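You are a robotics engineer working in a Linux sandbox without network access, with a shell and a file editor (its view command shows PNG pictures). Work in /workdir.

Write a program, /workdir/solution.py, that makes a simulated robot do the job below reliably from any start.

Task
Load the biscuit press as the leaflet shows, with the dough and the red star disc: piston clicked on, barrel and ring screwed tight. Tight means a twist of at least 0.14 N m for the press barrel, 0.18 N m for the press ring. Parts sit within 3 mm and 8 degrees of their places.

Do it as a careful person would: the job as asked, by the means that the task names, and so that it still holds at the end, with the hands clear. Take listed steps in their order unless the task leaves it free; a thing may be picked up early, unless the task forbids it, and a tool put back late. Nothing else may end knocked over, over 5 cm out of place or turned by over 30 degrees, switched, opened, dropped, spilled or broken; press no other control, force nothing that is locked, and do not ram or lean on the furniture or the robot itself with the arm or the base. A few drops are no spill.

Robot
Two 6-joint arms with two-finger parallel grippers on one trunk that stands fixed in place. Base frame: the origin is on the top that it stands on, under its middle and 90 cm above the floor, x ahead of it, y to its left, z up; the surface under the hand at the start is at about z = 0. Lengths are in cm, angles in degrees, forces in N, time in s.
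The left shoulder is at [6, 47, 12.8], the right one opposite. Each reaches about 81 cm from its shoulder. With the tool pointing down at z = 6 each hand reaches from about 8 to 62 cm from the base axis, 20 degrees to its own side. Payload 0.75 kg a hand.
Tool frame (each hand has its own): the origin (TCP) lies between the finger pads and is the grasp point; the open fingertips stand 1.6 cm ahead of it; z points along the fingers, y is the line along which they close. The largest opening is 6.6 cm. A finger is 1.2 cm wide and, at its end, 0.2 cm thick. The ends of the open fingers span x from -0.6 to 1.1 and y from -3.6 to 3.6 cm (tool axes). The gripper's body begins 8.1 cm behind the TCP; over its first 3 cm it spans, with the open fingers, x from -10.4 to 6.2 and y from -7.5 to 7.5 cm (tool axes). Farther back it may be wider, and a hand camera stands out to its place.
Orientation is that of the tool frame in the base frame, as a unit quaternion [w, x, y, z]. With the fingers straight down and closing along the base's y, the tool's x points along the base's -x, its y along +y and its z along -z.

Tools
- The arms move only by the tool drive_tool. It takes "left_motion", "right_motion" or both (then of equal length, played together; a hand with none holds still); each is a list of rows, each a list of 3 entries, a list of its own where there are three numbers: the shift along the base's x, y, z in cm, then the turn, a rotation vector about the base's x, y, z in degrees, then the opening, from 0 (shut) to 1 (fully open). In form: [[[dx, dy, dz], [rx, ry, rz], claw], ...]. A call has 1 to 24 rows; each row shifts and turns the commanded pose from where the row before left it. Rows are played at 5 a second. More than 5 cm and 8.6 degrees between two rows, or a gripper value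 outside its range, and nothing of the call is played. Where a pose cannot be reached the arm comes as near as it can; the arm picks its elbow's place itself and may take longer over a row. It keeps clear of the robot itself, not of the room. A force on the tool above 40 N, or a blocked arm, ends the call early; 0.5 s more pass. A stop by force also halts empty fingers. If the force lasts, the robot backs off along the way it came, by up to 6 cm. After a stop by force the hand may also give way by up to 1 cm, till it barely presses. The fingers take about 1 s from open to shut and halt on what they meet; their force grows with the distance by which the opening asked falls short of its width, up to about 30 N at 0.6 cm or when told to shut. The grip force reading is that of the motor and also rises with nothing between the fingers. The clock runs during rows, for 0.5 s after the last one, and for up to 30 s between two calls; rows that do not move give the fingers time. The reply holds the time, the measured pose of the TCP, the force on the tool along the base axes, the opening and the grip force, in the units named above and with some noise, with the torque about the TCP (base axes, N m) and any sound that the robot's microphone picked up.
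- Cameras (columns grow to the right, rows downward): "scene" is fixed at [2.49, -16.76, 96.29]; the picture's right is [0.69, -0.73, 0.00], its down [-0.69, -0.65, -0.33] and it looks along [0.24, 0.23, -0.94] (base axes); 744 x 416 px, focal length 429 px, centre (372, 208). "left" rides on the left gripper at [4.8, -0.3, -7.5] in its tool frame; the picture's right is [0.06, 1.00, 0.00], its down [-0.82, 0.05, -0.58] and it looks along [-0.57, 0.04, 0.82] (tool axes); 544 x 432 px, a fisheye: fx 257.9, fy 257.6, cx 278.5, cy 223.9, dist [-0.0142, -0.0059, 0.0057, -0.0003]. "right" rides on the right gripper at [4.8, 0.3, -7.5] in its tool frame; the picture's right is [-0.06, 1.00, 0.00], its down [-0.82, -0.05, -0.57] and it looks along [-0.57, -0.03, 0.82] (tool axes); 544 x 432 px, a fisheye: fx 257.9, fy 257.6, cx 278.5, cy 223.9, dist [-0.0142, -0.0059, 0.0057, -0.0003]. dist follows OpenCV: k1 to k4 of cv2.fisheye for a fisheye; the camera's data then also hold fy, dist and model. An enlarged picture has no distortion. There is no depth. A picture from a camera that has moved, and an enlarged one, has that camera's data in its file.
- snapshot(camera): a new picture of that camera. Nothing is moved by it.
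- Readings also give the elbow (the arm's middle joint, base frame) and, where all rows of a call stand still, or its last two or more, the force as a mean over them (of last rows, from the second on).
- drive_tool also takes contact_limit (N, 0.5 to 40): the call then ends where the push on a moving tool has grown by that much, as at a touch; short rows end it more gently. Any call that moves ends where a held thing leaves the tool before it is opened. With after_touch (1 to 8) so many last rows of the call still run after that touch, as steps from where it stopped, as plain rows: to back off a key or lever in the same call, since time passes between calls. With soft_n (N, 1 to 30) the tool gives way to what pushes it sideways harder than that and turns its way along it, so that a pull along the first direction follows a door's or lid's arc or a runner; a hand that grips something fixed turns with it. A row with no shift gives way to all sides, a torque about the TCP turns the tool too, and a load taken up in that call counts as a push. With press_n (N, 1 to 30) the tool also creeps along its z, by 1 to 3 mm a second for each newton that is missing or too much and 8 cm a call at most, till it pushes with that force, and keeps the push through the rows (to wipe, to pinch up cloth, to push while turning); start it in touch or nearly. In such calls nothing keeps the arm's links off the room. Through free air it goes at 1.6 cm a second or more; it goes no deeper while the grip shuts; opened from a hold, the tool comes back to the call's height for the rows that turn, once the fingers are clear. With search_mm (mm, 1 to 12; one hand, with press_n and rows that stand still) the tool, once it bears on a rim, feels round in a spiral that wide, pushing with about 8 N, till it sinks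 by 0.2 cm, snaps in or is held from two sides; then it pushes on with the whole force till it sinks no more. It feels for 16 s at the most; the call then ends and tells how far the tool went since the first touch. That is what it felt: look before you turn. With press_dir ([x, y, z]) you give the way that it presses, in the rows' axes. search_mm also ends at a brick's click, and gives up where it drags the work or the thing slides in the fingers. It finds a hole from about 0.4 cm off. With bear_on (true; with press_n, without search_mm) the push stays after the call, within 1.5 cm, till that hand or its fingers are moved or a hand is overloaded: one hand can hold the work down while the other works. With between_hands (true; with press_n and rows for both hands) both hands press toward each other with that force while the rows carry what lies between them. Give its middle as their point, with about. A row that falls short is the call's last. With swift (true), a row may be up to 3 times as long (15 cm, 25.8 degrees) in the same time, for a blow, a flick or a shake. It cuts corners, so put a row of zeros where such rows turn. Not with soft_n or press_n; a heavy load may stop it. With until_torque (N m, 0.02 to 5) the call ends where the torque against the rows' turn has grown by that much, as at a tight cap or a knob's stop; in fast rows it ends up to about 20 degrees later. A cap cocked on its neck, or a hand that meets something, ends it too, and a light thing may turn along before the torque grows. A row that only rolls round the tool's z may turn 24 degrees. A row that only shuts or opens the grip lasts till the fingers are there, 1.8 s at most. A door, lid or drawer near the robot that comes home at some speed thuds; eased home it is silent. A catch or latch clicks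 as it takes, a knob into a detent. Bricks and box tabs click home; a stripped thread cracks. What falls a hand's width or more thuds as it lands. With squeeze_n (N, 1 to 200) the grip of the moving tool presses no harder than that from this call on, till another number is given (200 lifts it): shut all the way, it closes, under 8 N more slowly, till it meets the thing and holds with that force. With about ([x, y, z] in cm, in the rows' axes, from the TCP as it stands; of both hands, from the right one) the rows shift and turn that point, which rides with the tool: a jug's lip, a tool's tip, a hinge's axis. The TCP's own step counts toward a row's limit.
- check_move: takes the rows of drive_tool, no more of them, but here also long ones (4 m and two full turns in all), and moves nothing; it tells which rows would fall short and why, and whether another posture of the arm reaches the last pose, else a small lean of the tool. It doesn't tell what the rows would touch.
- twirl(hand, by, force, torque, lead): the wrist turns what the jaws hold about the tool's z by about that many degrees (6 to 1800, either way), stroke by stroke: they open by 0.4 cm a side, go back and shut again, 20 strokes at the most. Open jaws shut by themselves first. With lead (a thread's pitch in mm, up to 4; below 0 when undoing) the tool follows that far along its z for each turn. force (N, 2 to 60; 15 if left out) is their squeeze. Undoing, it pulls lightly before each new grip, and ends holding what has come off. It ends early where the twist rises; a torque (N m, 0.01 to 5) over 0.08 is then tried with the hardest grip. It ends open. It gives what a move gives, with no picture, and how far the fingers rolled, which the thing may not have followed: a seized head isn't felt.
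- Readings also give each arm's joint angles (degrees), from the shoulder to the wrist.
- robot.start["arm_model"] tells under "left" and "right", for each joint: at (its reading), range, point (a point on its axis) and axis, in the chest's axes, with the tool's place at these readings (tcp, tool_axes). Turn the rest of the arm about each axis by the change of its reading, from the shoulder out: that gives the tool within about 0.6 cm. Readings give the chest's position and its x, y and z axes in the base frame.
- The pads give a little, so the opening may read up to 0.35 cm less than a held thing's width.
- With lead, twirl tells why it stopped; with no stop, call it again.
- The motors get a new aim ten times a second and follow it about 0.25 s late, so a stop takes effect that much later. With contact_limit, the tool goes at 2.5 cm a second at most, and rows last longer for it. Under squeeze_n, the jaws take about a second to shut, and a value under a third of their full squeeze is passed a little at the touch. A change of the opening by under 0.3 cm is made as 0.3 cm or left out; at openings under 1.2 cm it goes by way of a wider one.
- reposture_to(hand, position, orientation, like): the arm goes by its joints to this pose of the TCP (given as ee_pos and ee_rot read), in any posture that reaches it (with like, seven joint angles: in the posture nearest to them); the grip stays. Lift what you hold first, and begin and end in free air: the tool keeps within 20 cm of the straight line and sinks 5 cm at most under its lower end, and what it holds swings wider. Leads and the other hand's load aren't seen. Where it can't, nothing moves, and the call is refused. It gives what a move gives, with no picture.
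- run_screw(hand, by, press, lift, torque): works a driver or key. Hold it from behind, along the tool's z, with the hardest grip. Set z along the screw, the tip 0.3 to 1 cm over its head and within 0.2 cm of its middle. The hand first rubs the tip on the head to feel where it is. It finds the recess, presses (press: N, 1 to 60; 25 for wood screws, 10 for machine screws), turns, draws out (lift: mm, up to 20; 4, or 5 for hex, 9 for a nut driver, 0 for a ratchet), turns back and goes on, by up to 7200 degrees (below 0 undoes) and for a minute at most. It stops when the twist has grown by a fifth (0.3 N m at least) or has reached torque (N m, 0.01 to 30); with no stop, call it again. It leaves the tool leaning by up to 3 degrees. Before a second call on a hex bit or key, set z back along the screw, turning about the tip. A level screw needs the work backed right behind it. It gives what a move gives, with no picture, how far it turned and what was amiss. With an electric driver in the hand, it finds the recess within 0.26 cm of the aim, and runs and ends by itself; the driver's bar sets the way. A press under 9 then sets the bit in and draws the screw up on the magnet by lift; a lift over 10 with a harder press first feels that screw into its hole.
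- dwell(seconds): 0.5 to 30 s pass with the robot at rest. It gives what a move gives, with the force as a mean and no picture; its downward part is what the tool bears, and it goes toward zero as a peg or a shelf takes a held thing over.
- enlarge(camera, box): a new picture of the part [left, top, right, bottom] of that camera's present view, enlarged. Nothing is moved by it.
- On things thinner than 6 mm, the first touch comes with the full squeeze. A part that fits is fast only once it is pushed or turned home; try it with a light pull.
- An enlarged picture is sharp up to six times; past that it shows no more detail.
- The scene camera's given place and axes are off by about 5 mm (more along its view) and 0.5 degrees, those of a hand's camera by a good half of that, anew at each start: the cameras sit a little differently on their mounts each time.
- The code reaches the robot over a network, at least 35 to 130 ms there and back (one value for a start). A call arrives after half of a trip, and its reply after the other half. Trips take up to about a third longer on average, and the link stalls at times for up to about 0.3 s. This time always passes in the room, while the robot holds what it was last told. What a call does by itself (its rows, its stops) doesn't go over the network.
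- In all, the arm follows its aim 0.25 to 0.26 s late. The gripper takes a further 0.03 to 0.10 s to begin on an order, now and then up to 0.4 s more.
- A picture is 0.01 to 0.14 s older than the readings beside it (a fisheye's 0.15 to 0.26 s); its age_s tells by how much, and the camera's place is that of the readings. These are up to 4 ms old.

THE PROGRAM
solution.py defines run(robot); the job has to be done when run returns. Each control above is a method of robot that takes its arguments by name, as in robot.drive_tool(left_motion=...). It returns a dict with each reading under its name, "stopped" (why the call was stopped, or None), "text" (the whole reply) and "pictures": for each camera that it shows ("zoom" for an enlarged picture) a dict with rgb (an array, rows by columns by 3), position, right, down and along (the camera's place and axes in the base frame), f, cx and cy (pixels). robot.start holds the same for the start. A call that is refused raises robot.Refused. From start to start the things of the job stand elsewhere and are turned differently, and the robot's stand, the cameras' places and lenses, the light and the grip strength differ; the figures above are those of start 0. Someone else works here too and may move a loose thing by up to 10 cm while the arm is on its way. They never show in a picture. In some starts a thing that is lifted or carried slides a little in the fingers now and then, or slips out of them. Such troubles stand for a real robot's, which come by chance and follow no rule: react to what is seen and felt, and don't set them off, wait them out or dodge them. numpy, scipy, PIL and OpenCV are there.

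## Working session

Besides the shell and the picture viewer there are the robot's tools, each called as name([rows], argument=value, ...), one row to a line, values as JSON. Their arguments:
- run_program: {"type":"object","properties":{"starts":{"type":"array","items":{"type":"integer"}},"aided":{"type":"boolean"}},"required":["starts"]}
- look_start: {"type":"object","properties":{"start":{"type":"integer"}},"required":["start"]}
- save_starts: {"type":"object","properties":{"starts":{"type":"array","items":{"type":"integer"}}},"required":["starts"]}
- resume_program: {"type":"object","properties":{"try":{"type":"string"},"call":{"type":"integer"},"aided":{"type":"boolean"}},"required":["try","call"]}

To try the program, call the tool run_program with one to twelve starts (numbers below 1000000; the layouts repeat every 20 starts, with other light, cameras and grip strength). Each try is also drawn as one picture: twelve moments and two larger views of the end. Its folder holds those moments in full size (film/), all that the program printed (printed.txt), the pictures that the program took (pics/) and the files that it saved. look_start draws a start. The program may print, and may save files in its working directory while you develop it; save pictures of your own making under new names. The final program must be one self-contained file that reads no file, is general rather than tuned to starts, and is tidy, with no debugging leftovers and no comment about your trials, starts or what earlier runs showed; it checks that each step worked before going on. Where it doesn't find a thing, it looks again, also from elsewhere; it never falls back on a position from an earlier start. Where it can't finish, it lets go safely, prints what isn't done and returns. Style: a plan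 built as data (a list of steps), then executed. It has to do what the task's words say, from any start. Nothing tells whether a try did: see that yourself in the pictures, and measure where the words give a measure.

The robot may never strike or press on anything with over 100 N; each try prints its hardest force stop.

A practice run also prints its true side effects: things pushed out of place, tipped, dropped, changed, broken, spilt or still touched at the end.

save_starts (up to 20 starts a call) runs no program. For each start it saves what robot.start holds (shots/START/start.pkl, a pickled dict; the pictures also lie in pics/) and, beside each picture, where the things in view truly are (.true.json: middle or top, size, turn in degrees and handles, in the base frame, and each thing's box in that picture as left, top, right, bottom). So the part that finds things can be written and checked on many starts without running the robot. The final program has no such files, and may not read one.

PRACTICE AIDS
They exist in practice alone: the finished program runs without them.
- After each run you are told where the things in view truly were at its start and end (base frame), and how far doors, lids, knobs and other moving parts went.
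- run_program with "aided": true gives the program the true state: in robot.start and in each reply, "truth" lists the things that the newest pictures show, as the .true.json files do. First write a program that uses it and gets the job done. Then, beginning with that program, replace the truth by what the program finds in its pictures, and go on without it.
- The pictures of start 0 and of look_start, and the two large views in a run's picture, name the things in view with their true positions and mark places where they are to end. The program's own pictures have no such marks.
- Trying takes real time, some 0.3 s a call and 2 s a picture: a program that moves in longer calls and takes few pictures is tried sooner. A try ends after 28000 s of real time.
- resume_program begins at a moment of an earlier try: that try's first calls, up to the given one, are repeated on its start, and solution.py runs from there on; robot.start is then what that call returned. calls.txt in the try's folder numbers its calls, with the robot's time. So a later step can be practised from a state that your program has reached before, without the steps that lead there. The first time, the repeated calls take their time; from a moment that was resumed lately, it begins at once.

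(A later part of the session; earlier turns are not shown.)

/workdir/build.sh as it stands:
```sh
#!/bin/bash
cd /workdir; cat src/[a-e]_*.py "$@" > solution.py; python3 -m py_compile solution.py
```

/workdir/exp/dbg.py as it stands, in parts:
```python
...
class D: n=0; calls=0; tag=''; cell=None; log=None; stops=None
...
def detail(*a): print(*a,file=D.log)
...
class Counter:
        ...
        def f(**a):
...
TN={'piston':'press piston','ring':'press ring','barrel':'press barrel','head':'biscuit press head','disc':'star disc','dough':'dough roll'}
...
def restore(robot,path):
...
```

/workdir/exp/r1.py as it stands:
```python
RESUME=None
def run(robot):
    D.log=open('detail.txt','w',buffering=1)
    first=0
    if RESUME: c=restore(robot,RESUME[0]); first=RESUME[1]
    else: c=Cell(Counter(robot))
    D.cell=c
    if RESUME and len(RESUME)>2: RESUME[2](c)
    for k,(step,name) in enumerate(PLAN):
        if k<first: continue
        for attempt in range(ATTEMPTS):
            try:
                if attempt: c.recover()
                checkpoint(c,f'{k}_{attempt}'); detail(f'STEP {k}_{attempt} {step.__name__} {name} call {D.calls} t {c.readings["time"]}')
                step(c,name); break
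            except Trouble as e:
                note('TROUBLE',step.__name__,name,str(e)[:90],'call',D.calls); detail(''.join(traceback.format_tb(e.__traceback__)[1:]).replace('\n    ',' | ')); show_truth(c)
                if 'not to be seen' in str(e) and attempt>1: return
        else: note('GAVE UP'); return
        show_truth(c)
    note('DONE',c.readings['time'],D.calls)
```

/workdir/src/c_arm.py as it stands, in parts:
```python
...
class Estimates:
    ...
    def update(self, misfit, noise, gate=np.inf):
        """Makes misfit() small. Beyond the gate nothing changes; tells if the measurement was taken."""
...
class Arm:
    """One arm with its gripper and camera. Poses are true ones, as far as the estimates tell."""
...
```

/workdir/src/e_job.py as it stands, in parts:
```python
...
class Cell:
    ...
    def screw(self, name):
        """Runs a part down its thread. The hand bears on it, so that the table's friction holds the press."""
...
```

```bash
cd /workdir; grep "^STEP 11_0" runs/031_start75/detail.txt; cat > exp/x2.py <<'E'
RESUME=('/workdir/runs/031_start75/ck_11_0.pkl',11)
class Stop(Exception): pass
def run(robot):
    D.log=open('detail.txt','w',buffering=1)
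    c=restore(robot,RESUME[0]); D.cell=c
    _play=Arm.play; n=[0]
    def play(self,twists,**o):
        r=_play(self,twists,**o)
        names=[f.name for f in traceback.extract_stack()]
        if any(k in names for k in('bear','leave_press','set_opening')) or len(twists)>10:
            T={t['name']:t for t in robot.snapshot(camera='right').get('truth',[])}
            T.update({t['name']:t for t in robot.snapshot(camera='scene').get('truth',[])})
            detail('      TR',*[(k,T[TN[k]]['centre'],T[TN[k]]['yaw'],T[TN[k]]['tilt']) for k in('head','ring') if TN[k] in T]); D.calls+=2
        if 'set_opening' in names:
            n[0]+=1
            if n[0]==5: raise Stop
        return r
    Arm.play=play
    try: c.screw('ring')
    except Stop: pass
E
./build.sh exp/dbg.py exp/r1.py exp/x2.py
```

```text
STEP 11_0 screw ring call 599 t 664.9
```

```bash
cd /workdir && ls && wc -l src/*.py && cat build.sh && cat exp/x2.py
```

```text
__pycache__
build.sh
dev
exp
last.sh
layouts.txt
mont.py
old
pics
runs
seg.sh
shots
solution.py
src
start0
  266 src/a_geometry.py
  136 src/b_vision.py
   74 src/b_zdetect.py
  312 src/c_arm.py
  689 src/e_job.py
 1477 total
#!/bin/bash
cd /workdir; cat src/[a-e]_*.py "$@" > solution.py; python3 -m py_compile solution.py
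RESUME=('/workdir/runs/031_start75/ck_11_0.pkl',11)
class Stop(Exception): pass
def run(robot):
    D.log=open('detail.txt','w',buffering=1)
    c=restore(robot,RESUME[0]); D.cell=c
    _play=Arm.play; n=[0]
    def play(self,twists,**o):
        r=_play(self,twists,**o)
        names=[f.name for f in traceback.extract_stack()]
        if any(k in names for k in('bear','leave_press','set_opening')) or len(twists)>10:
            T={t['name']:t for t in robot.snapshot(camera='right').get('truth',[])}
            T.update({t['name']:t for t in robot.snapshot(camera='scene').get('truth',[])})
            detail('      TR',*[(k,T[TN[k]]['centre'],T[TN[k]]['yaw'],T[TN[k]]['tilt']) for k in('head','ring') if TN[k] in T]); D.calls+=2
        if 'set_opening' in names:
            n[0]+=1
            if n[0]==5: raise Stop
        return r
    Arm.play=play
    try: c.screw('ring')
    except Stop: pass
```

```bash
cd /workdir && cat src/a_geometry.py src/c_arm.py
```

```text
from collections import namedtuple
from contextlib import suppress
from itertools import product

import cv2
import numpy as np
from scipy.ndimage import gaussian_filter1d, maximum_filter
from scipy.spatial.transform import Rotation

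# Lengths are in cm, angles in degrees, forces in N and twists in N m.

UP = np.array([0.0, 0.0, 1.0])
TOOL_DOWN = np.diag([-1.0, 1.0, -1.0])


class Trouble(Exception):
    """A step did not come out as it should."""


# ---------------------------------------------------------------- geometry

def unit(v):
    return v / np.maximum(np.linalg.norm(v, axis=-1, keepdims=True), 1e-12)


def length(v):
    return float(np.linalg.norm(v))


def turn(vector):
    return cv2.Rodrigues(np.radians(vector))[0]


def turn_vector(matrix):
    return Rotation.from_matrix(matrix).as_rotvec(degrees=True)


def swing(a, b):
    """The shortest turn that takes direction a to direction b, as a vector."""
    normal = np.cross(a, b)
    return unit(normal) * np.degrees(np.arctan2(length(normal), a @ b))


def wrap(angle):
    return (angle + 180.0) % 360.0 - 180.0


def heading(v):
    return float(np.degrees(np.arctan2(v[1], v[0])))


def circle(radius, z, count):
    a = np.arange(count) * 2 * np.pi / count
    return np.c_[radius * np.cos(a), radius * np.sin(a), np.full(count, z)]


class Pose:
    """A position p and a rotation matrix R."""

    def __init__(self, p, R=None):
        self.p = np.array(p, float)
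        self.R = np.eye(3) if R is None else R

    @property
    def axis(self):
        return self.R[:, 2]

    def __mul__(self, other):
        return Pose(self.p + self.R @ other.p, self.R @ other.R)

    def inverse(self):
        return Pose(-self.R.T @ self.p, self.R.T)

    def outward(self, points):
        return self.p + points @ self.R.T

    def inward(self, points):
        return (points - self.p) @ self.R

    def at(self, height):
        return self.p + height * self.axis

    def shifted(self, shift):
        return Pose(self.p + shift, self.R)

    def raised(self, height):
        return Pose(self.p + height * UP, self.R)

    def turned(self, vector, pivot):
        R = turn(vector)
        return Pose(pivot + R @ (self.p - pivot), R @ self.R)

    def twist_to(self, other):
        return np.r_[other.p - self.p, turn_vector(other.R @ self.R.T)]


def tilt_of(pose):
    return length(swing(pose.axis, UP))


def lies(pose):
    return tilt_of(pose) > 45


def free_turn(pose):
    """About how far a part may be turned from a pose that it is thought to have."""
    return 8.0 if lies(pose) else 3.0


def hand_rotation(yaw, lean=0.0):
    """Fingers down, turned by yaw; lean tips the hand's body towards its camera's side."""
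    return turn(yaw * UP) @ TOOL_DOWN @ turn([0.0, -lean, 0.0])


# ------------------------------------------------------------------ shapes

class Round:
    """A turned part, with z along its axis from its foot.

    solids: (inner radius, outer radius, z from, z to); rings: sharp edges (radius, z);
    walls: cylinders (radius, z from, z to) whose silhouettes show.
    """

    def __init__(self, solids, rings, walls):
        self.solids, self.rings, self.walls = solids, rings, walls
        self.height = max(s[3] for s in solids)
        self.radius = max(s[1] for s in solids)
        self.middle = float(np.mean([z for _, z in rings]))
        self.corners = np.vstack([circle(r, z, 12) for r, z in rings])

    def under(self, other, z, centred):
        """This part with another one set on it at height z. That one's edges count only if it is centred."""
        return Round(self.solids + [(a, b, lo + z, hi + z) for a, b, lo, hi in other.solids],
                     self.rings + [(r, h + z) for r, h in other.rings if centred],
                     self.walls + [(r, lo + z, hi + z) for r, lo, hi in other.walls if centred])

    def top(self, depth):
        """The same part, with only the edges down to that depth."""
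        z = self.height - depth
        return Round(self.solids, [(r, h) for r, h in self.rings if h > z],
                     [(r, max(lo, z), hi) for r, lo, hi in self.walls if hi > z])

    def distance(self, points):
        """How near the points (in the part's frame) come to it."""
        r, z = np.hypot(points[:, 0], points[:, 1]), points[:, 2]
        return min(np.maximum(r - outer, np.maximum(lo - z, z - hi)).min() for _, outer, lo, hi in self.solids)

    def outline(self, eye, spacing):
        """Points on the edges that may show from eye, and the edges' directions there."""
        distance, bearing = np.hypot(eye[0], eye[1]), np.arctan2(eye[1], eye[0])
        points, tangents = [], []
        for r, z in self.rings:
            n = int(np.clip(2 * np.pi * r / spacing, 10, 140))
            a = bearing + (np.arange(n) + 0.5) * 2 * np.pi / n
            points.append(np.c_[r * np.cos(a), r * np.sin(a), np.full(n, z)])
            tangents.append(np.c_[-np.sin(a), np.cos(a), np.zeros(n)])
        for r, lo, hi in self.walls:
            if distance > 1.05 * r:
                n = int(np.clip((hi - lo) * distance / length(eye - lo * UP) / spacing, 1, 60))
                z = lo + (np.arange(n) + 0.5) * (hi - lo) / n
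                for a in bearing + np.array([1, -1]) * np.arccos(r / distance):
                    points.append(np.c_[np.full(n, r * np.cos(a)), np.full(n, r * np.sin(a)), z])
                    tangents.append(np.tile(UP, (n, 1)))
        points, tangents = np.vstack(points), np.vstack(tangents)
        shown = ~self.hides(points, eye)
        return points[shown], tangents[shown]

    def hides(self, points, eye, margin=-0.012):
        """Which points the part hides from eye (all in the part's frame)."""
        d = eye - points
        dz = np.where(np.abs(d[:, 2]) < 1e-6, 1e-6, d[:, 2])
        a = (d[:, :2] ** 2).sum(1) + 1e-12
        b = (points[:, :2] * d[:, :2]).sum(1)
        c = (points[:, :2] ** 2).sum(1)
        hidden = np.zeros(len(points), bool)
        for inner, outer, z0, z1 in self.solids:
            t0, t1 = (z0 - margin - points[:, 2]) / dz, (z1 + margin - points[:, 2]) / dz
            lo, hi = np.maximum(np.minimum(t0, t1), 0), np.minimum(np.maximum(t0, t1), 1)
            nearest, first, last = (a * t * t + 2 * b * t + c for t in (np.clip(-b / a, lo, hi), lo, hi))
            through = np.maximum(first, last) > ((inner - margin) ** 2 if inner else -1)
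            hidden |= (lo < hi) & (nearest < (outer + margin) ** 2) & through
        return hidden


class Squashed:
    """A soft part as it is in a grip: narrower along its y, and a little longer."""

    def __init__(self, shape, share):
        self.shape, self.scale = shape, np.array([1.0, share, 1.015])
        self.middle, self.corners = shape.middle, shape.corners

    def outline(self, eye, spacing):
        points, tangents = self.shape.outline(eye / self.scale, spacing)
        return points * self.scale, unit(tangents * self.scale)

    def hides(self, points, eye, margin):
        return self.shape.hides(points / self.scale, eye / self.scale, margin)


class Fingers:
    """The two wedge-shaped fingers at an opening, in the tool frame."""

    TIP, NEAR, FAR, THICK = 1.59, 0.83, -0.17, 0.16
    NEAR_SLOPE, FAR_SLOPE, OUTER_SLOPE, INNER_SLOPE = 0.19, 0.36, 0.46, 0.10
    middle = TIP

    def __init__(self, opening):
        self.half = opening / 2 - 0.01
        self.corners = np.array([[x, side * (self.half + y), z] for side in (1, -1)
                                 for x, y, z in ((self.NEAR, 0, self.TIP), (1.4, 1.2, -1.4), (-1.2, 0.3, -1.4))])

    def outline(self, eye, spacing):
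        points, tangents = [], []
        for side in (1, -1):
            edges = [((self.NEAR, self.half + self.THICK), (self.NEAR_SLOPE, self.OUTER_SLOPE, -1), 3.0),
                     ((self.FAR, self.half), (-self.FAR_SLOPE, self.INNER_SLOPE, -1), 3.0),
                     ((self.FAR, self.half), (1, 0, 0), self.NEAR - self.FAR - 0.1)]
            for corner, way, span in edges:
                mirror = np.array([1, side, 1])
                s = np.arange(0.1, span, spacing)[:, None]
                points.append((np.r_[corner, self.TIP] + s * np.array(way)) * mirror)
                tangents.append(np.tile(unit(np.array(way) * mirror), (len(s), 1)))
        return np.vstack(points), np.vstack(tangents)

    def hides(self, points, eye, margin=0.05):
        hidden = np.zeros(len(points), bool)
        for side in (1, -1):
            normals = np.array([[0, 0, 1], [0, 0, -1], [1, 0, self.NEAR_SLOPE], [-1, 0, self.FAR_SLOPE],
                                [0, side, self.OUTER_SLOPE], [0, -side, -self.INNER_SLOPE]])
            limits = np.array([0, self.TIP + 6.5, self.NEAR, -self.FAR, self.half + self.THICK, -self.half])
            room = limits + margin - (points - self.TIP * UP) @ normals.T
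            rate = (eye - points) @ normals.T
            t = room / np.where(np.abs(rate) < 1e-9, 1e-9, rate)
            hidden |= np.where(rate < 0, t, 0).max(1).clip(0) < np.where(rate >= 0, t, 1).min(1).clip(None, 1)
        return hidden


def hand_points():
    """Points that fill the open hand, in the tool frame."""
    boxes = [(-2.5, 2.5, 7.5, -9.3, -6.5), (2.5, 6.3, 1.5, -9.3, -6.3), (-11, -3, 2.5, -13, -8.1), (-4, 4, 4, -22, -9)]
    boxes += [(-0.6 - 0.36 * d, 1.1 + 0.2 * d, 3.5 + 0.46 * d, 1.6 - d, 1.6 - d) for d in range(8)]
    spans = [[np.linspace(a, b, int((b - a) / 1.6 + 1.99)) for a, b in ((x0, x1), (-y, y), (z0, z1))]
             for x0, x1, y, z0, z1 in boxes]
    return np.vstack([np.stack(np.meshgrid(*span), -1).reshape(-1, 3) for span in spans])


HAND = hand_points()
MAST = Round([(0, 5.0, 0, 4), (0, 2.5, 0, 90)], [(2.5, 90)], [])
SHAPES = {
    "head": Round([(0, 4.3, 0, 1.4), (0, 0.9, 1.4, 3.7), (0, 2.7, 3.7, 5.9), (0, 2.6, 5.8, 6.0),
                   (0, 2.14, 5.9, 7.05), (0, 1.99, 7.0, 7.2), (0, 0.8, 7.1, 7.38), (0, 0.4, 7.3, 8.6),
                   (0, 0.3, 8.5, 8.7)],
                  [(2.7, 3.7), (2.7, 5.9), (2.6, 6.01), (2.14, 7.05), (1.985, 7.21), (0.8, 7.39),
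                   (0.4, 8.6), (0.3, 8.7)],
                  [(2.695, 3.7, 5.9), (2.14, 6.1, 7.05), (0.4, 7.4, 8.6)]),
    "piston": Round([(0, 2.1, 0, 1.66), (0, 1.3, 1.6, 1.8)], [(2.1, 0.01), (2.1, 1.66)], [(2.1, 0, 1.66)]),
    "barrel": Round([(2.2, 2.5, 0, 11.9), (2.26, 2.5, 11.8, 12)],
                    [(2.5, 0), (2.5, 2.0), (2.5, 3.4), (2.5, 12), (2.2, 11.9), (2.26, 12)], [(2.5, 0, 12)]),
    "dough": Round([(0, 2.0, 0.3, 7.5), (0, 1.7, 0, 7.8)],
                   [(2.0, 0.3), (2.0, 7.5), (1.7, 7.8)], [(2.0, 0.3, 7.5)]),
    "disc": Round([(0, 2.48, 0.6, 1.0), (0, 2.1, 0, 0.7)], [(2.48, 1.0), (2.48, 0.6)], [(2.48, 0.6, 1.0)]),
    "ring": Round([(2.55, 2.9, 0, 1.8), (1.8, 2.9, 1.4, 1.8)],
                  [(2.9, 0.02), (2.9, 1.8), (1.805, 1.8), (1.805, 1.4)], [(2.9, 0, 1.8)]),
}


# ----------------------------------------------------------- the estimates

class Estimates:
    """A Kalman filter for what is off in each arm and its camera, and for where the parts stand."""

    def __init__(self):
        self.values, self.covariance, self.slots = np.zeros(0), np.zeros((0, 0)), {}

    def __getitem__(self, name):
        return self.values[self.slots[name]]

    def reset(self, name, values, spread):
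        if name not in self.slots:
            self.slots[name] = len(self.values) + np.arange(len(values))
            self.values = np.r_[self.values, values]
            self.covariance = np.pad(self.covariance, (0, len(values)))
        slot = self.slots[name]
        self.values[slot] = values
        self.covariance[slot, :] = self.covariance[:, slot] = 0
        self.loosen(name, spread)

    def loosen(self, name, spread):
        slot = self.slots[name]
        self.covariance[slot, slot] += np.square(spread)

    def update(self, misfit, noise, gate=np.inf):
        """Makes misfit() small. Beyond the gate nothing changes; tells if the measurement was taken."""
        before = self.values.copy()
        for attempt in range(3):
            now = misfit()
            rates = np.zeros((len(now), len(before)))
            for k in range(len(before)):
                self.values[k] += 1e-4
                rates[:, k] = (misfit() - now) * 1e4
                self.values[k] -= 1e-4
            expected = rates @ self.covariance @ rates.T + noise
            if attempt == 0 and now @ np.linalg.solve(expected, now) > gate ** 2:
                return False
            gain = np.linalg.solve(expected, rates @ self.covariance).T
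            self.values = before - gain @ (now - rates @ (self.values - before))
        self.covariance = self.covariance - gain @ expected @ gain.T
        return True


# ------------------------------------------------------------------ an arm

class Arm:
    """One arm with its gripper and camera. Poses are true ones, as far as the estimates tell."""

    JOINTS = [0, 1, 3, 4, 5, 6]
    WIDEST = 6.6
    REACH = 59.0  # from the shoulder to the wrist
    TOUCH = 8.0   # a bearing that the joints' friction alone does not give

    def __init__(self, cell, side):
        self.cell, self.side, self.estimates = cell, side, cell.estimates
        model = cell.robot.start["arm_model"][side]
        chest = np.array(cell.robot.start["chest position"])
        self.zero = np.array(model["at"])[self.JOINTS]
        self.ranges = np.array(model["range"])[self.JOINTS]
        self.points = np.array(model["point"])[self.JOINTS] + chest
        self.axes = unit(np.array(model["axis"])[self.JOINTS])
        self.home = self.read_pose()
        self.shoulder, self.wrist = self.points[1], self.home.inward(self.points[4])
        self.sense = np.sign(self.axes[5] @ self.home.axis)
        self.lens = cell.robot.start["pictures"][side]
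        self.mount = self.home.inverse() * Camera(self.lens).pose
        self.estimates.reset(side + " joints", np.zeros(6), [1.0, 0.7, 0.7, 2.0, 2.0, 2.5])
        self.estimates.reset(side + " base", np.zeros(3), [0.4, 0.4, 0.4])
        self.estimates.reset(side + " mount", np.zeros(6), [0.3, 0.3, 0.4, 0.25, 0.25, 0.25])
        self.looked_from = self.joints()
        self.sag = np.zeros(2)
        self.claw = 1.0
        self.held, self.grasp = None, None

    # readings

    def reading(self, name):
        return self.cell.readings[f"{self.side}_{name}"]

    def read_pose(self):
        w, x, y, z = self.reading("ee_rot")
        return Pose(self.reading("ee_pos"), Rotation.from_quat([x, y, z, w]).as_matrix())

    def joints(self):
        return np.array(self.reading("joint angles"))[self.JOINTS]

    def opening(self):
        return self.reading("grip_width")

    def bent_up(self):
        return self.joints()[4] < 0

    def roll(self):
        """The last joint's angle; it grows clockwise as seen from behind the hand."""
        return self.sense * self.joints()[5]

    def bearing(self):
        """How hard the tool bears down. The shoulder's torque tells that with the least friction in it."""
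        points, axes, tool = self.chain(self.joints())
        torque = np.cross(axes[1], points[4] - points[1]) @ self.reading("ft_force")
        return float(torque / (np.cross(axes[1], tool.p - points[1]) @ UP))

    def twist(self):
        """How hard the tool twists clockwise, with the last joint's friction in it."""
        return float(-self.read_pose().axis @ self.reading("torque"))

    def steady_twist(self):
        twists = [self.twist()]
        for _ in range(2):
            self.cell.order("dwell", seconds=0.5)
            twists.append(self.twist())
        return float(np.mean(twists))

    # kinematics

    def chain(self, joints):
        """The joints' points and axes, and the tool's pose, at these readings."""
        link, points, axes = Pose(np.zeros(3)), [], []
        for point, axis, angle in zip(self.points, self.axes, joints - self.zero):
            points.append(link.outward(point))
            axes.append(link.R @ axis)
            link = link.turned(axes[-1] * angle, points[-1])
        return np.array(points), np.array(axes), link * self.home

    def stretch(self, pose):
        return length(pose.outward(self.wrist) - self.shoulder)

    def lifted(self, pose, height):
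        """The pose brought up to that height, or as near to it as the arm reaches."""
        offset = pose.outward(self.wrist) - self.shoulder
        headroom = np.sqrt(max(0.0, self.REACH ** 2 - offset[:2] @ offset[:2])) - offset[2]
        return pose.raised(max(0.0, min(height - pose.p[2], headroom)))

    def facing(self, point):
        """The yaw at which the hand's camera faces the shoulder from this point."""
        return heading(point - self.shoulder)

    def posture(self, goal):
        """The joint angles for a pose, or None where it is out of easy reach."""
        if self.stretch(goal) > self.REACH:
            return None
        joints = self.zero.copy()
        for _ in range(20):
            points, axes, tool = self.chain(joints)
            error = np.r_[goal.p - tool.p, swing(tool.axis, goal.axis)]
            if length(error) < 0.2:
                joints[5] = wrap(joints[5] + self.sense * turn_vector(tool.R.T @ goal.R)[2])
                room = np.minimum(joints - self.ranges[:, 0], self.ranges[:, 1] - joints)
                return joints if room.min() > 3 and joints[4] > 20 else None
            rates = np.c_[np.radians(np.cross(axes, tool.p - points)), axes - np.outer(axes @ tool.axis, tool.axis)]
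            step = np.linalg.lstsq(rates[:5].T, error, rcond=None)[0]
            joints[:5] += step * min(1.0, 20 / np.abs(step).max())
        return None

    def reaches(self, *goals):
        return all(self.posture(goal) is not None for goal in goals)

    def corrected(self, read, chain):
        for point, axis, error in list(zip(chain[0], chain[1], self.estimates[self.side + " joints"]))[::-1]:
            read = read.turned(axis * error, point)
        return read.shifted(self.estimates[self.side + " base"])

    def pose(self):
        return self.corrected(self.read_pose(), self.chain(self.joints()))

    def true_mount(self):
        error = self.estimates[self.side + " mount"]
        return Pose(self.mount.p + error[:3], turn(error[3:]) @ self.mount.R)

    # looking

    def photograph(self, points=None, margin=0.0):
        """A picture, enlarged round the points if given, and a function for the tool's pose in it."""
        if points is None:
            picture = self.cell.robot.snapshot(camera=self.side)["pictures"][self.side]
        else:
            lens = Camera(self.lens, self.pose() * self.true_mount())
            pixels = np.clip(lens.pixels(points), 0, lens.size)
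            half = np.ptp(pixels, axis=0).max() / 2 + margin * lens.f[0] / length(points.mean(0) - lens.pose.p)
            half = np.clip(half, 46, 150)
            middle = np.clip((pixels.min(0) + pixels.max(0)) / 2, half, lens.size - half)
            box = [float(v) for v in np.r_[middle - half, middle + half]]
            picture = self.cell.robot.enlarge(camera=self.side, box=box)["pictures"]["zoom"]
        camera = Camera(picture)
        read, chain = camera.pose * self.mount.inverse(), self.chain(self.joints())
        travel = np.abs(self.joints() - self.looked_from)
        self.estimates.loosen(self.side + " joints", 0.01 + 0.003 * np.minimum(travel, 40))
        self.looked_from = self.joints()
        camera.pose = self.corrected(read, chain) * self.true_mount()
        return camera, lambda: self.corrected(read, chain)

    def calibrate_mount(self):
        """Finds how the camera sits on the hand from where the open fingers show; tells if that worked."""
        fingers = Fingers(self.opening())
        camera, tool = self.photograph(self.pose().outward(fingers.corners), 0.2)
        fit = find_shape(camera, fingers, tool(), 0.8, [0.4, 0.4, 0.5, 0.25, 0.25, 0.25])
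        seen = camera.pose.inverse() * fit.pose
        tips = np.array([[0.3, y, Fingers.TIP] for y in (-3.3, 3.3)])
        return fit.match > 0.7 and self.estimates.update(
            lambda: ((self.true_mount() * seen).outward(tips) - tips).ravel(), 0.025 ** 2 * np.eye(6), gate=6)

    # moving

    def play(self, twists, **options):
        """Shifts and turns the tool, a row for each twist. Tells whether a torque limit stopped it."""
        askew = turn(swing(self.pose().axis, self.read_pose().axis))
        rows = [[twist[:3].tolist(), (askew @ twist[3:]).tolist(), self.claw] for twist in twists]
        for first in range(0, len(rows), 24):
            stopped = self.cell.order("drive_tool", **{self.side + "_motion": rows[first:first + 24]}, **options)
            if stopped and "until_torque" in options and "torque" in stopped:
                return True
            if stopped:
                raise Trouble(stopped)
        return False

    def path(self, start, goal, speed=2.5):
        """Eased poses from start to goal, the way round that keeps the last joint in its range."""
        tip = swing(start.axis, goal.axis)
        spin = turn_vector((turn(tip) @ start.R).T @ goal.R)[2]
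        final = self.roll() + spin + wrap(self.facing(goal.p) - self.facing(start.p))
        spin += wrap(final) - final
        shift = goal.p - start.p
        count = int(np.ceil(max(length(shift) / speed, (length(tip) + abs(spin)) / 5.2, 1e-6)))
        share = np.linspace(0, 1, count + 1)
        share = share * share * (3 - 2 * share)
        return [Pose(start.p + s * shift, turn(s * tip) @ start.R @ turn(s * spin * UP)) for s in share]

    def within(self, goal, distance):
        twist = self.pose().twist_to(goal)
        return length(twist[:3]) < distance and length(twist[3:]) < 4 * distance

    def move(self, *goals, speed=2.5):
        """Goes through poses in straight lines. Each has to be reached before the next is begun."""
        for goal in goals:
            for allowed in (0.4, 1.5, 1.5):
                if not self.within(goal, allowed):
                    poses = self.path(self.pose(), goal, speed)
                    self.play([a.twist_to(b) for a, b in zip(poses, poses[1:])] + [np.zeros(6)])
            if not self.within(goal, 2.0):
                raise Trouble(f"the {self.side} arm does not get where it should")

    def bend_wrist(self, goal, bend):
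        """Goes by the joints to a pose in free air, with the wrist bent down (above 0) or up."""
        x, y, z, w = Rotation.from_matrix(goal.R).as_quat()
        like = list(self.reading("joint angles"))
        like[4:] = 0.0, bend, 0.0
        self.cell.order("reposture_to", hand=self.side, position=goal.p.tolist(), orientation=[w, x, y, z], like=like)
        if not self.within(goal, 3.0):
            raise Trouble(f"the {self.side} arm does not get where it should")

    def step(self, goal, pace=2.0, **options):
        twist = self.pose().twist_to(goal)
        count = int(np.ceil(max(length(twist[:3]) / 0.4, length(twist[3:]) / pace, 1)))
        return self.play([twist / count] * count, **options)

    def descend(self, goal, point=UP, within=0.1, stride=3.0):
        """Comes straight down to a pose in steps, each of which mends what is off to the side.

        The joints' friction then acts one way only. point: the place on the tool that has to be true.
        Ends at a touch. Tells how much higher than the goal the tool is.
        """
        tries = 5
        for _ in range(60):
            pose = self.pose()
            off = pose.outward(point) - goal.outward(point)
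            true = length(off[:2]) < within and length(swing(pose.axis, goal.axis)) < 12 * within
            tries -= off[2] < 0.1
            if (off[2] < 0.1 and true) or tries < 0 or self.bearing() > self.TOUCH:
                break
            down = np.clip(off[2], 0, np.clip(off[2] / 2, 0.3, stride))
            self.step(goal.raised(max(off[2], -0.3) - down))
        return off[2]

    def rise(self, height):
        """Goes straight up in steps, each of which mends what is off to the side."""
        goal = self.pose().raised(height)
        for _ in range(30):
            rest = goal.p[2] - self.pose().p[2]
            if rest < 0.15:
                break
            self.step(goal.raised(-max(rest - 0.5, 0)))

    def bear(self, spot, force, angle=0.0, **options):
        """One step with the hand upright over a spot: nearer to bearing with a force, and round by an angle.

        The hand hangs a little under its command. It is turned about the commanded axis, so that it does not wobble;
        what wobble is left tells how that axis lies.
        """
        pose = self.pose()
        lift = np.clip((self.bearing() - force) / 16, -0.4, 0.4) - PITCH * angle / 360
        twist = np.r_[0.3 * (spot - pose.p)[:2], lift, 0.6 * swing(pose.axis, -UP) + angle * unit(np.r_[self.sag, -1])]
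        count = int(np.ceil(max(length(twist[3:]) / 8.2, 1)))
        stopped = self.play([twist / count] * count, **options)
        if angle > 30 and not stopped:
            wobble = self.pose().axis[:2] - 0.4 * pose.axis[:2]
            self.sag += 0.5 * np.linalg.solve(turn(-angle * UP)[:2, :2] - np.eye(2), wobble)
        return stopped

    def ease_off(self):
        """Takes the push off what the tool bears on."""
        pose = self.pose()
        for count in range(12):
            if self.bearing() < (2 if count else 5.5):
                break
            self.step(pose.raised(self.pose().p[2] - pose.p[2] + min(0.4, 0.1 + self.bearing() / 20)))

    def set_opening(self, opening, squeeze=200):
        self.claw = float(np.clip(opening / self.WIDEST, 0, 1))
        self.play([np.zeros(6)] * 3, squeeze_n=squeeze)
```

```bash
cd /workdir && sed -n 1,360p src/e_job.py
```

```text
# ----------------------------------------------------------------- the job

# floor: about how high its foot is at first; grip: the fingertips' height on it; width: the opening when it is held;
# squeeze: the grip's force; fall: how far it sinks when let go; rest and seat: its foot's height on the press after
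# that and at the end; twist: what counts as tight.
Part = namedtuple("Part", "floor grip width squeeze fall rest seat twist")
FULL_SQUEEZE = 200
PARTS = {
    "head": Part(0.0, 4.3, 5.3, FULL_SQUEEZE, 0.0, 0.0, 0.0, None),
    "barrel": Part(0.3, 10.2, 4.9, FULL_SQUEEZE, 0.0, 6.75, 6.0, 0.14),
    "dough": Part(0.3, 6.6, 3.5, 4.5, 2.6, 9.3, 9.3, None),
    "disc": Part(1.2, 0.5, 4.8, FULL_SQUEEZE, 0.0, 17.4, 17.4, None),
    "ring": Part(0.3, 0.95, 5.65, FULL_SQUEEZE, 0.0, 17.7, 16.9, 0.18),
    "piston": Part(0.3, 0.95, 4.05, FULL_SQUEEZE, 0.0, 7.7, 7.5, None),
}
PITCH = 0.3
LOADED_HEIGHT = 18.7
LEANS, RAISING_LEANS = (0, 10, 18, 25, 31, 37, 43), (56, 63, 70)
OVER_LOW_THINGS, OVER_TALL_THINGS = 5.0, 15.0
GOOD_MATCH, CLEAR_MATCH = 0.45, 0.62
BARRED = 100.0  # the cost of what cannot be done
ATTEMPTS = 6
VIEWS = [np.array([x, y, 0.0]) for x, y in [(24, 19), (24, -19), (22, 0), (34, 16), (34, -16), (15, 20), (15, -20),
                                             (33, -1), (26, 32), (26, -32), (17, -1), (39, 28), (39, -28)]]

Grip = namedtuple("Grip", "cost arm place yaw lean")


def gripping(place, height, yaw, lean=0.0):
    """The tool's pose for holding a part, with the fingertips' lowest corner at that height on it.

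    Fingers that come from the side reach a little past its middle.
    """
    slope = np.sin(np.radians(lean))
    pad = np.array([0.9 * slope, 0.0, Fingers.TIP - max(0.0, lean - 45) / 70])
    rotation = hand_rotation(yaw, lean)
    tool = Pose(place.p + (height + (Fingers.NEAR - pad[0]) * slope) * UP - rotation @ pad, rotation)
    return tool.turned(swing(UP, place.axis), place.p)


def fingertips(tool):
    return tool.outward(np.array([[Fingers.NEAR, side * Arm.WIDEST / 2, Fingers.TIP] for side in (1, -1)]))


def carrying(grasp, foot, rotation):
    """The tool's pose, about so turned, that stands the held part upright with its foot at a point."""
    tool = Pose(np.zeros(3), rotation)
    part = tool * grasp
    return tool.turned(swing(part.axis, UP), part.p).shifted(foot - part.p)


def peering(tool, name, lean):
    """A pose near this one from which the camera sees past the held part to where it goes.

    What is under the long barrel in a leaning hand is out of the picture, so the hand then stands aside.
    """
    if name == "barrel" and lean > 28:
        return tool * Pose([1.0, 6.0 * np.sign(tool.R[0, 1]), -4.5])
    return tool * Pose([-2.5, 0.0, -3.5])


class Cell:
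    """The robot, what it knows of the things on the table, and the steps of the job."""

    def __init__(self, robot):
        self.robot, self.readings, self.estimates = robot, robot.start, Estimates()
        self.arms = [Arm(self, "left"), Arm(self, "right")]
        self.known = {}    # how the loose things whose places are known are turned; the head stands for the press
        self.lost = {}     # where to look first for the others
        self.spots = {}    # where each thing stood when it was first seen
        self.fitted = {}   # the heights of the parts on the press
        self.snags = []    # where the fingertips were when they met something
        self.free_twist = {}
        self.snapped = False

    def order(self, control, **arguments):
        try:
            self.readings = getattr(self.robot, control)(**arguments)
        except self.robot.Refused as reason:
            raise Trouble(str(reason))
        self.snapped |= "snap" in self.readings["text"]
        return self.readings["stopped"]

    # what stands where

    def shape(self, name):
        shape = SHAPES[name]
        for part, z in self.fitted.items() if name == "head" else ():
            shape = shape.under(SHAPES[part], z, centred=part != "dough")
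        return shape

    def held_shape(self, arm):
        shape = self.shape(arm.held)
        soft = PARTS[arm.held].squeeze < FULL_SQUEEZE
        return Squashed(shape, (arm.opening() + 0.07) / (2 * shape.radius)) if soft else shape

    def place(self, name):
        return Pose(self.estimates[name], self.known[name])

    def remember(self, name, pose, spread):
        flat = tilt_of(pose) < 6
        self.known[name] = np.eye(3) if flat else turn(swing(UP, pose.axis))
        middle = self.shape(name).middle
        foot = pose.at(middle) - middle * self.known[name][:, 2]
        if name == "head" and flat:
            self.estimates.reset(name, foot * [1, 1, 0], [spread, spread, 0.02])
        else:
            self.estimates.reset(name, foot, [spread] * 3)

    def lose(self, name):
        self.lost[name] = self.estimates[name]
        del self.known[name]
        return Trouble(f"the {name} is not where it was")

    def on_press(self, z):
        return self.place("head").at(z)

    def things(self, but=()):
        return [(self.shape(name), self.place(name)) for name in self.known if name not in but]

    def gaps(self, arm, tools, but=()):
        """How near the hand and what it holds come to each thing, at these poses."""
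        body = HAND if arm.held is None else np.vstack([HAND, arm.grasp.outward(self.shape(arm.held).corners)])
        points = np.vstack([tool.outward(body) for tool in tools])
        things = self.things(but) + [(MAST, Pose(np.zeros(3)))]
        return np.array([shape.distance(place.inward(points)) for shape, place in things])

    # looking

    def blockers(self, arm, tool, but=()):
        held = [(self.held_shape(arm), tool * arm.grasp)] if arm.held and arm.held not in but else []
        return [(Fingers(arm.opening()), tool)] + held + self.things(but)

    def measure(self, arm, name, shape, guess, reach, tilt):
        """Fits a shape to an enlarged picture of the place where it is thought to be."""
        camera, tool = arm.photograph(guess.outward(shape.corners), reach + 0.5)
        spread = [reach, reach, max(0.3, reach / 2), tilt, tilt, tilt]
        fit = find_shape(camera, shape, guess, reach, spread, self.blockers(arm, tool(), but=[name]))
        return fit, camera, tool

    def learn(self, arm, name, fit, camera, tool):
        """Takes from a fit both the thing's place and what is off in the arm."""
        middle, seen = self.shape(name).middle, camera.pose.inverse() * fit.pose

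        def misfit():
            pose = tool() * arm.true_mount() * seen
            return np.r_[pose.at(middle) - self.estimates[name] - middle * UP, swing(UP, pose.axis)[:2]]

        noise = fit.covariance[:5, :5] + np.diag([0.015, 0.015, 0.03, 0.15, 0.15]) ** 2
        for _ in range(2):
            if self.estimates.update(misfit, noise, gate=5):
                self.known[name] = np.eye(3)
                return
            self.estimates.loosen(name, [1.0, 1.0, 0.0 if name == "head" else 0.7])
        self.remember(name, fit.pose, 0.5)

    def sight(self, arm, name, reach):
        """Looks closely at a thing whose place is about known."""
        place = self.place(name)
        fit, camera, tool = self.measure(arm, name, self.shape(name), place, reach, free_turn(place))
        if fit.match < GOOD_MATCH:
            raise self.lose(name)
        self.learn(arm, name, fit, camera, tool)

    def sight_top(self, arm):
        """The pose of the press as its top shows it; the top is what the next part has to meet."""
        press = self.shape("head")
        fit = self.measure(arm, "head", press.top(5.7), self.place("head"), 0.5, 0.5)[0]
        if fit.match < GOOD_MATCH:
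            raise self.lose("head")
        return Pose(fit.pose.at(press.height) - press.height * UP)

    def sight_on_press(self, arm, name, z):
        """Fits the topmost part of the press. Gives the fit and its foot's height."""
        shape, own = SHAPES[name].top(3.2), "head" if name in self.fitted else name
        fit = self.measure(arm, own, shape, Pose(self.on_press(z)), 0.7, 4)[0]
        return fit, fit.pose.at(shape.height)[2] - shape.height - self.on_press(0)[2]

    def check_grip(self, arm):
        """Makes sure that the part is held, and tells whether it was seen how it sits in the fingers."""
        if not self.holds(arm):
            raise Trouble(f"the {arm.held} is not held as it should be")
        shape, hand = self.held_shape(arm), arm.pose()
        camera, tool = arm.photograph((hand * arm.grasp).outward(shape.corners), 1.5)
        blockers, fits = self.blockers(arm, tool(), but=[arm.held]), []
        for pivot in (0, 10, -10, 20, -20, 32, -32):
            guess = tool() * arm.grasp.turned([0, pivot, 0], Fingers.TIP * UP)
            fits.append(find_shape(camera, shape, guess, 1.0, [0.7, 0.7, 0.5, 4, 4, 1], blockers))
            if fits[0].match > CLEAR_MATCH:
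                break
        best = max(fits, key=lambda fit: fit.match + 0.05 * (fit is fits[0]))
        if best.match > GOOD_MATCH:
            arm.grasp = tool().inverse() * best.pose
        return best.match > GOOD_MATCH

    def holds(self, arm):
        return arm.held is not None and abs(arm.opening() - PARTS[arm.held].width) < 0.5

    def missing(self):
        return [name for name in PARTS if name not in self.known and name not in self.fitted]

    def find_all(self, but=None):
        """Looks from one place after another till every loose thing is found. One of them may stay missing."""
        views = [self.lost[name] * [1, 1, 0] for name in self.missing() if name in self.lost]
        views += sorted(VIEWS, key=lambda view: length(view - views[0])) if views else VIEWS
        for view in views:
            if self.missing():
                self.survey(view)
        for name in self.missing():
            if name != but:
                raise Trouble(f"the {name} is not to be seen")

    def survey(self, view):
        """Seeks the missing things round a point; what seems to be there is checked from another side."""
        arm = min(self.arms, key=lambda arm: length(view - arm.shoulder))
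        poses = [Pose(view, hand_rotation(arm.facing(view), lean)) * Pose([-1.8, 0, -27]) for lean in LEANS]
        pairs = [[pose * Pose([0, aside, 0]) for aside in (3, -3)] for pose in poses if arm.stretch(pose) < 56]
        pair = next((pair for pair in pairs if self.gaps(arm, pair).min() > 2 and arm.reaches(*pair)), None)
        if pair is None:
            return
        self.travel(arm, pair[0])
        camera, tool = arm.photograph()
        survey = Survey(camera, self.blockers(arm, tool()))
        guesses = [(name, camera.pose.inverse() * guess, z)
                   for name in self.missing() for guess, z in self.candidates(survey, name)]
        if guesses:
            arm.move(pair[1])
        for name, seen, z in guesses:
            if name in self.missing():
                self.confirm(arm, name, tool() * arm.true_mount() * seen, z)

    def candidates(self, survey, name):
        """Where a thing seems to be in a wide picture. A tall one that was lost may have fallen over."""
        shape, floor = self.shape(name), PARTS[name].floor
        paints = PAINTS[name][:1] if name == "head" and self.fitted else PAINTS[name]
        found = survey.candidates(shape, paints, [Pose(point + floor * UP) for point in survey.in_view])
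        if name in self.lost and name in SIDE_PAINTS:
            lying = [Pose(point + (shape.radius + 0.5) * UP - shape.height / 2 * axis, turn(swing(UP, axis)))
                     for point in survey.in_view for axis in circle(1, 0, 48)]
            found += survey.candidates(shape, SIDE_PAINTS[name], lying)
        return found

    def confirm(self, arm, name, guess, z):
        shape = self.shape(name)
        fit, camera, tool = self.measure(arm, name, shape, guess, 0.8, free_turn(guess))
        moved = length(fit.pose.at(shape.middle) - guess.at(shape.middle))
        if fit.match > 0.55 and fit.seen > 0.7 and moved < 1.5 and abs(fit.pose.p[2] - z) < 2.5:
            self.known[name] = np.eye(3)
            self.estimates.reset(name, np.r_[fit.pose.p[:2], z], [3.0, 3.0, 0.02 + z / 2])
            self.learn(arm, name, fit, camera, tool)
            self.spots.setdefault(name, self.estimates[name])

    # getting about

    def travel(self, arm, goal):
        """Goes to a pose by a way that clears the things, once the other arm has made room."""
        for other in self.arms:
            if other is not arm and not other.bent_up():
                self.park(other)
        self.go(arm, goal)

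    def go(self, arm, goal):
        """Takes the lowest way that clears the things; it swerves outward where the mast is near."""
        start, ways = arm.pose(), []
        least = min(start.p[2], goal.p[2])
        if length((goal.p - start.p)[:2]) > 6 or length(swing(start.axis, goal.axis)) > 45:
            least = max(least, length(arm.grasp.p) + OVER_LOW_THINGS if arm.held else OVER_TALL_THINGS + Fingers.TIP)
        enough = np.minimum(2.5, self.gaps(arm, [goal]) - 0.3)
        for swerve, height in product((0, 4, 8), least + 1.5 * np.arange(14)):
            way = [arm.lifted(pose.shifted(outward * unit(pose.p * [1, 1, 0])), height)
                   for pose, outward in ((start, 0), (start, swerve), (goal, swerve), (goal, 0))]
            poses = [pose for leg in zip(way, way[1:]) for pose in arm.path(*leg)]
            shortfall = np.maximum(enough - self.gaps(arm, poses), 0).sum()
            shortfall += max(0.0, max(map(arm.stretch, poses)) - arm.REACH - 0.5)
            ways.append((shortfall + (height + 2 * swerve) / 100, way))
            if shortfall == 0:
                break
        arm.move(*min(ways, key=lambda way: way[0])[1], goal)

    def park(self, arm):
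        spot = np.array([24.0, np.sign(arm.shoulder[1]) * 37.0, 26.0])
        goal = Pose(spot, hand_rotation(arm.facing(spot)))
        if arm.bent_up():
            back = self.from_the_side(arm, 9)
            arm.move(back.raised(arm.pose().p[2] - back.p[2]), back.raised(14), speed=1.5)
            arm.bend_wrist(goal, 90)
        elif length(arm.pose().p - spot) > 4:
            self.go(arm, goal)

    def upright_arm(self):
        """The arm that best reaches over the press with its hand upright."""
        top = Pose(self.on_press(self.shape("head").height))
        tools = {arm: gripping(top, 2, arm.facing(top.p)) for arm in self.arms if not arm.bent_up()}
        arm = min(tools, key=lambda arm: arm.stretch(tools[arm]))
        if not arm.reaches(tools[arm]):
            raise Trouble("the press is out of reach")
        return arm

    def hover(self, top, aside=0):
        """Brings the nearer hand upright over the press, above a height. Gives the arm and its yaw."""
        arm = self.upright_arm()
        yaw = arm.facing(self.on_press(0)) + aside
        self.travel(arm, gripping(Pose(self.on_press(top)), 2, yaw))
        return arm, yaw

    # choosing

    def approach(self, name, place, yaw, lean):
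        """The way in to a grip: high above, near, just above, and the grip itself."""
        tool = gripping(place, PARTS[name].grip, yaw, lean)
        depth = place.outward(self.shape(name).corners)[:, 2].max() - fingertips(tool)[:, 2].min()
        near = tool.raised(depth + 2.5)
        back = max(3.0, (OVER_TALL_THINGS - near.at(Fingers.TIP)[2]) / -near.axis[2])
        return near.shifted(-back * near.axis), near, tool.raised(depth + 1.0), tool

    def hindrance(self, arm, tools, but=()):
        """What speaks against these poses: a stretched arm, things close by, a hand far beyond the parts."""
        x, _, z = np.vstack([tool.outward(HAND) for tool in tools]).T
        beyond = (x - 0.3 * z).max() - max(spot[0] for spot in self.spots.values())
        strain = max(map(arm.stretch, tools)) - 55.5
        gap = self.gaps(arm, tools, but).min()
        return max(0.0, strain) + max(0.0, beyond - 7) + 3 * max(0.0, 2.2 - gap) + BARRED * (gap < 0.2)

    def best_grip(self, name, grips):
        """Chooses among grips, each with the cost that it has later on."""
        options = []
        for cost, arm, place, yaw, lean in grips:
            tools = self.approach(name, place, yaw, lean)
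            cost += self.hindrance(arm, tools, [name, "head"] if place.p[2] > 5 else [name]) + arm.stretch(tools[3]) / 4
            cost += sum(3 * max(0.0, 2.5 - length(tip - snag)) for tip in fingertips(tools[3]) for snag in self.snags)
            options.append((Grip(cost, arm, place, yaw, lean), tools))
        for grip, tools in sorted(options, key=lambda option: option[0].cost):
            if grip.cost < BARRED and grip.arm.reaches(tools[0], tools[3]):
                return grip
        raise Trouble(f"no way to take the {name} and bring it to its place")

    def plan_transfer(self, name, foot):
        """Chooses the grip for bringing a standing part's foot to a point."""
        place, grips = self.place(name), []
        for arm, lean in product(self.arms, LEANS):
            tool = gripping(Pose(foot), PARTS[name].grip, arm.facing(foot), lean)
            tools = tool.raised(1.5), peering(tool, name, lean)
            cost = lean / 10 + max(0.0, max(map(arm.stretch, tools)) - 55.5)
            if arm.reaches(*tools):
                grips += [Grip(cost + abs(aside) / 100, arm, place, arm.facing(place.p) + aside, lean)
                          for aside in range(-150, 151, 15)]
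        return self.best_grip(name, grips)

    def plan_raising(self, name):
        """Chooses the grip for standing up a part that lies. The dough may stand on either end."""
        places, grips = [self.place(name)], []
        if name == "dough":
            places.append(Pose(places[0].at(SHAPES[name].height), turn(swing(UP, -places[0].axis))))
        for arm, lean in product(self.arms, RAISING_LEANS):
            grasp = gripping(Pose(np.zeros(3)), PARTS[name].grip, 0, lean).inverse()
            cost = self.stance(arm, name, grasp, self.spots[name])[0]
            grips += [Grip(cost + abs(roll) / 20, arm, place, heading(place.axis) + roll, lean)
                      for place in places for roll in (0, -20, 20)]
        return self.best_grip(name, grips)
```

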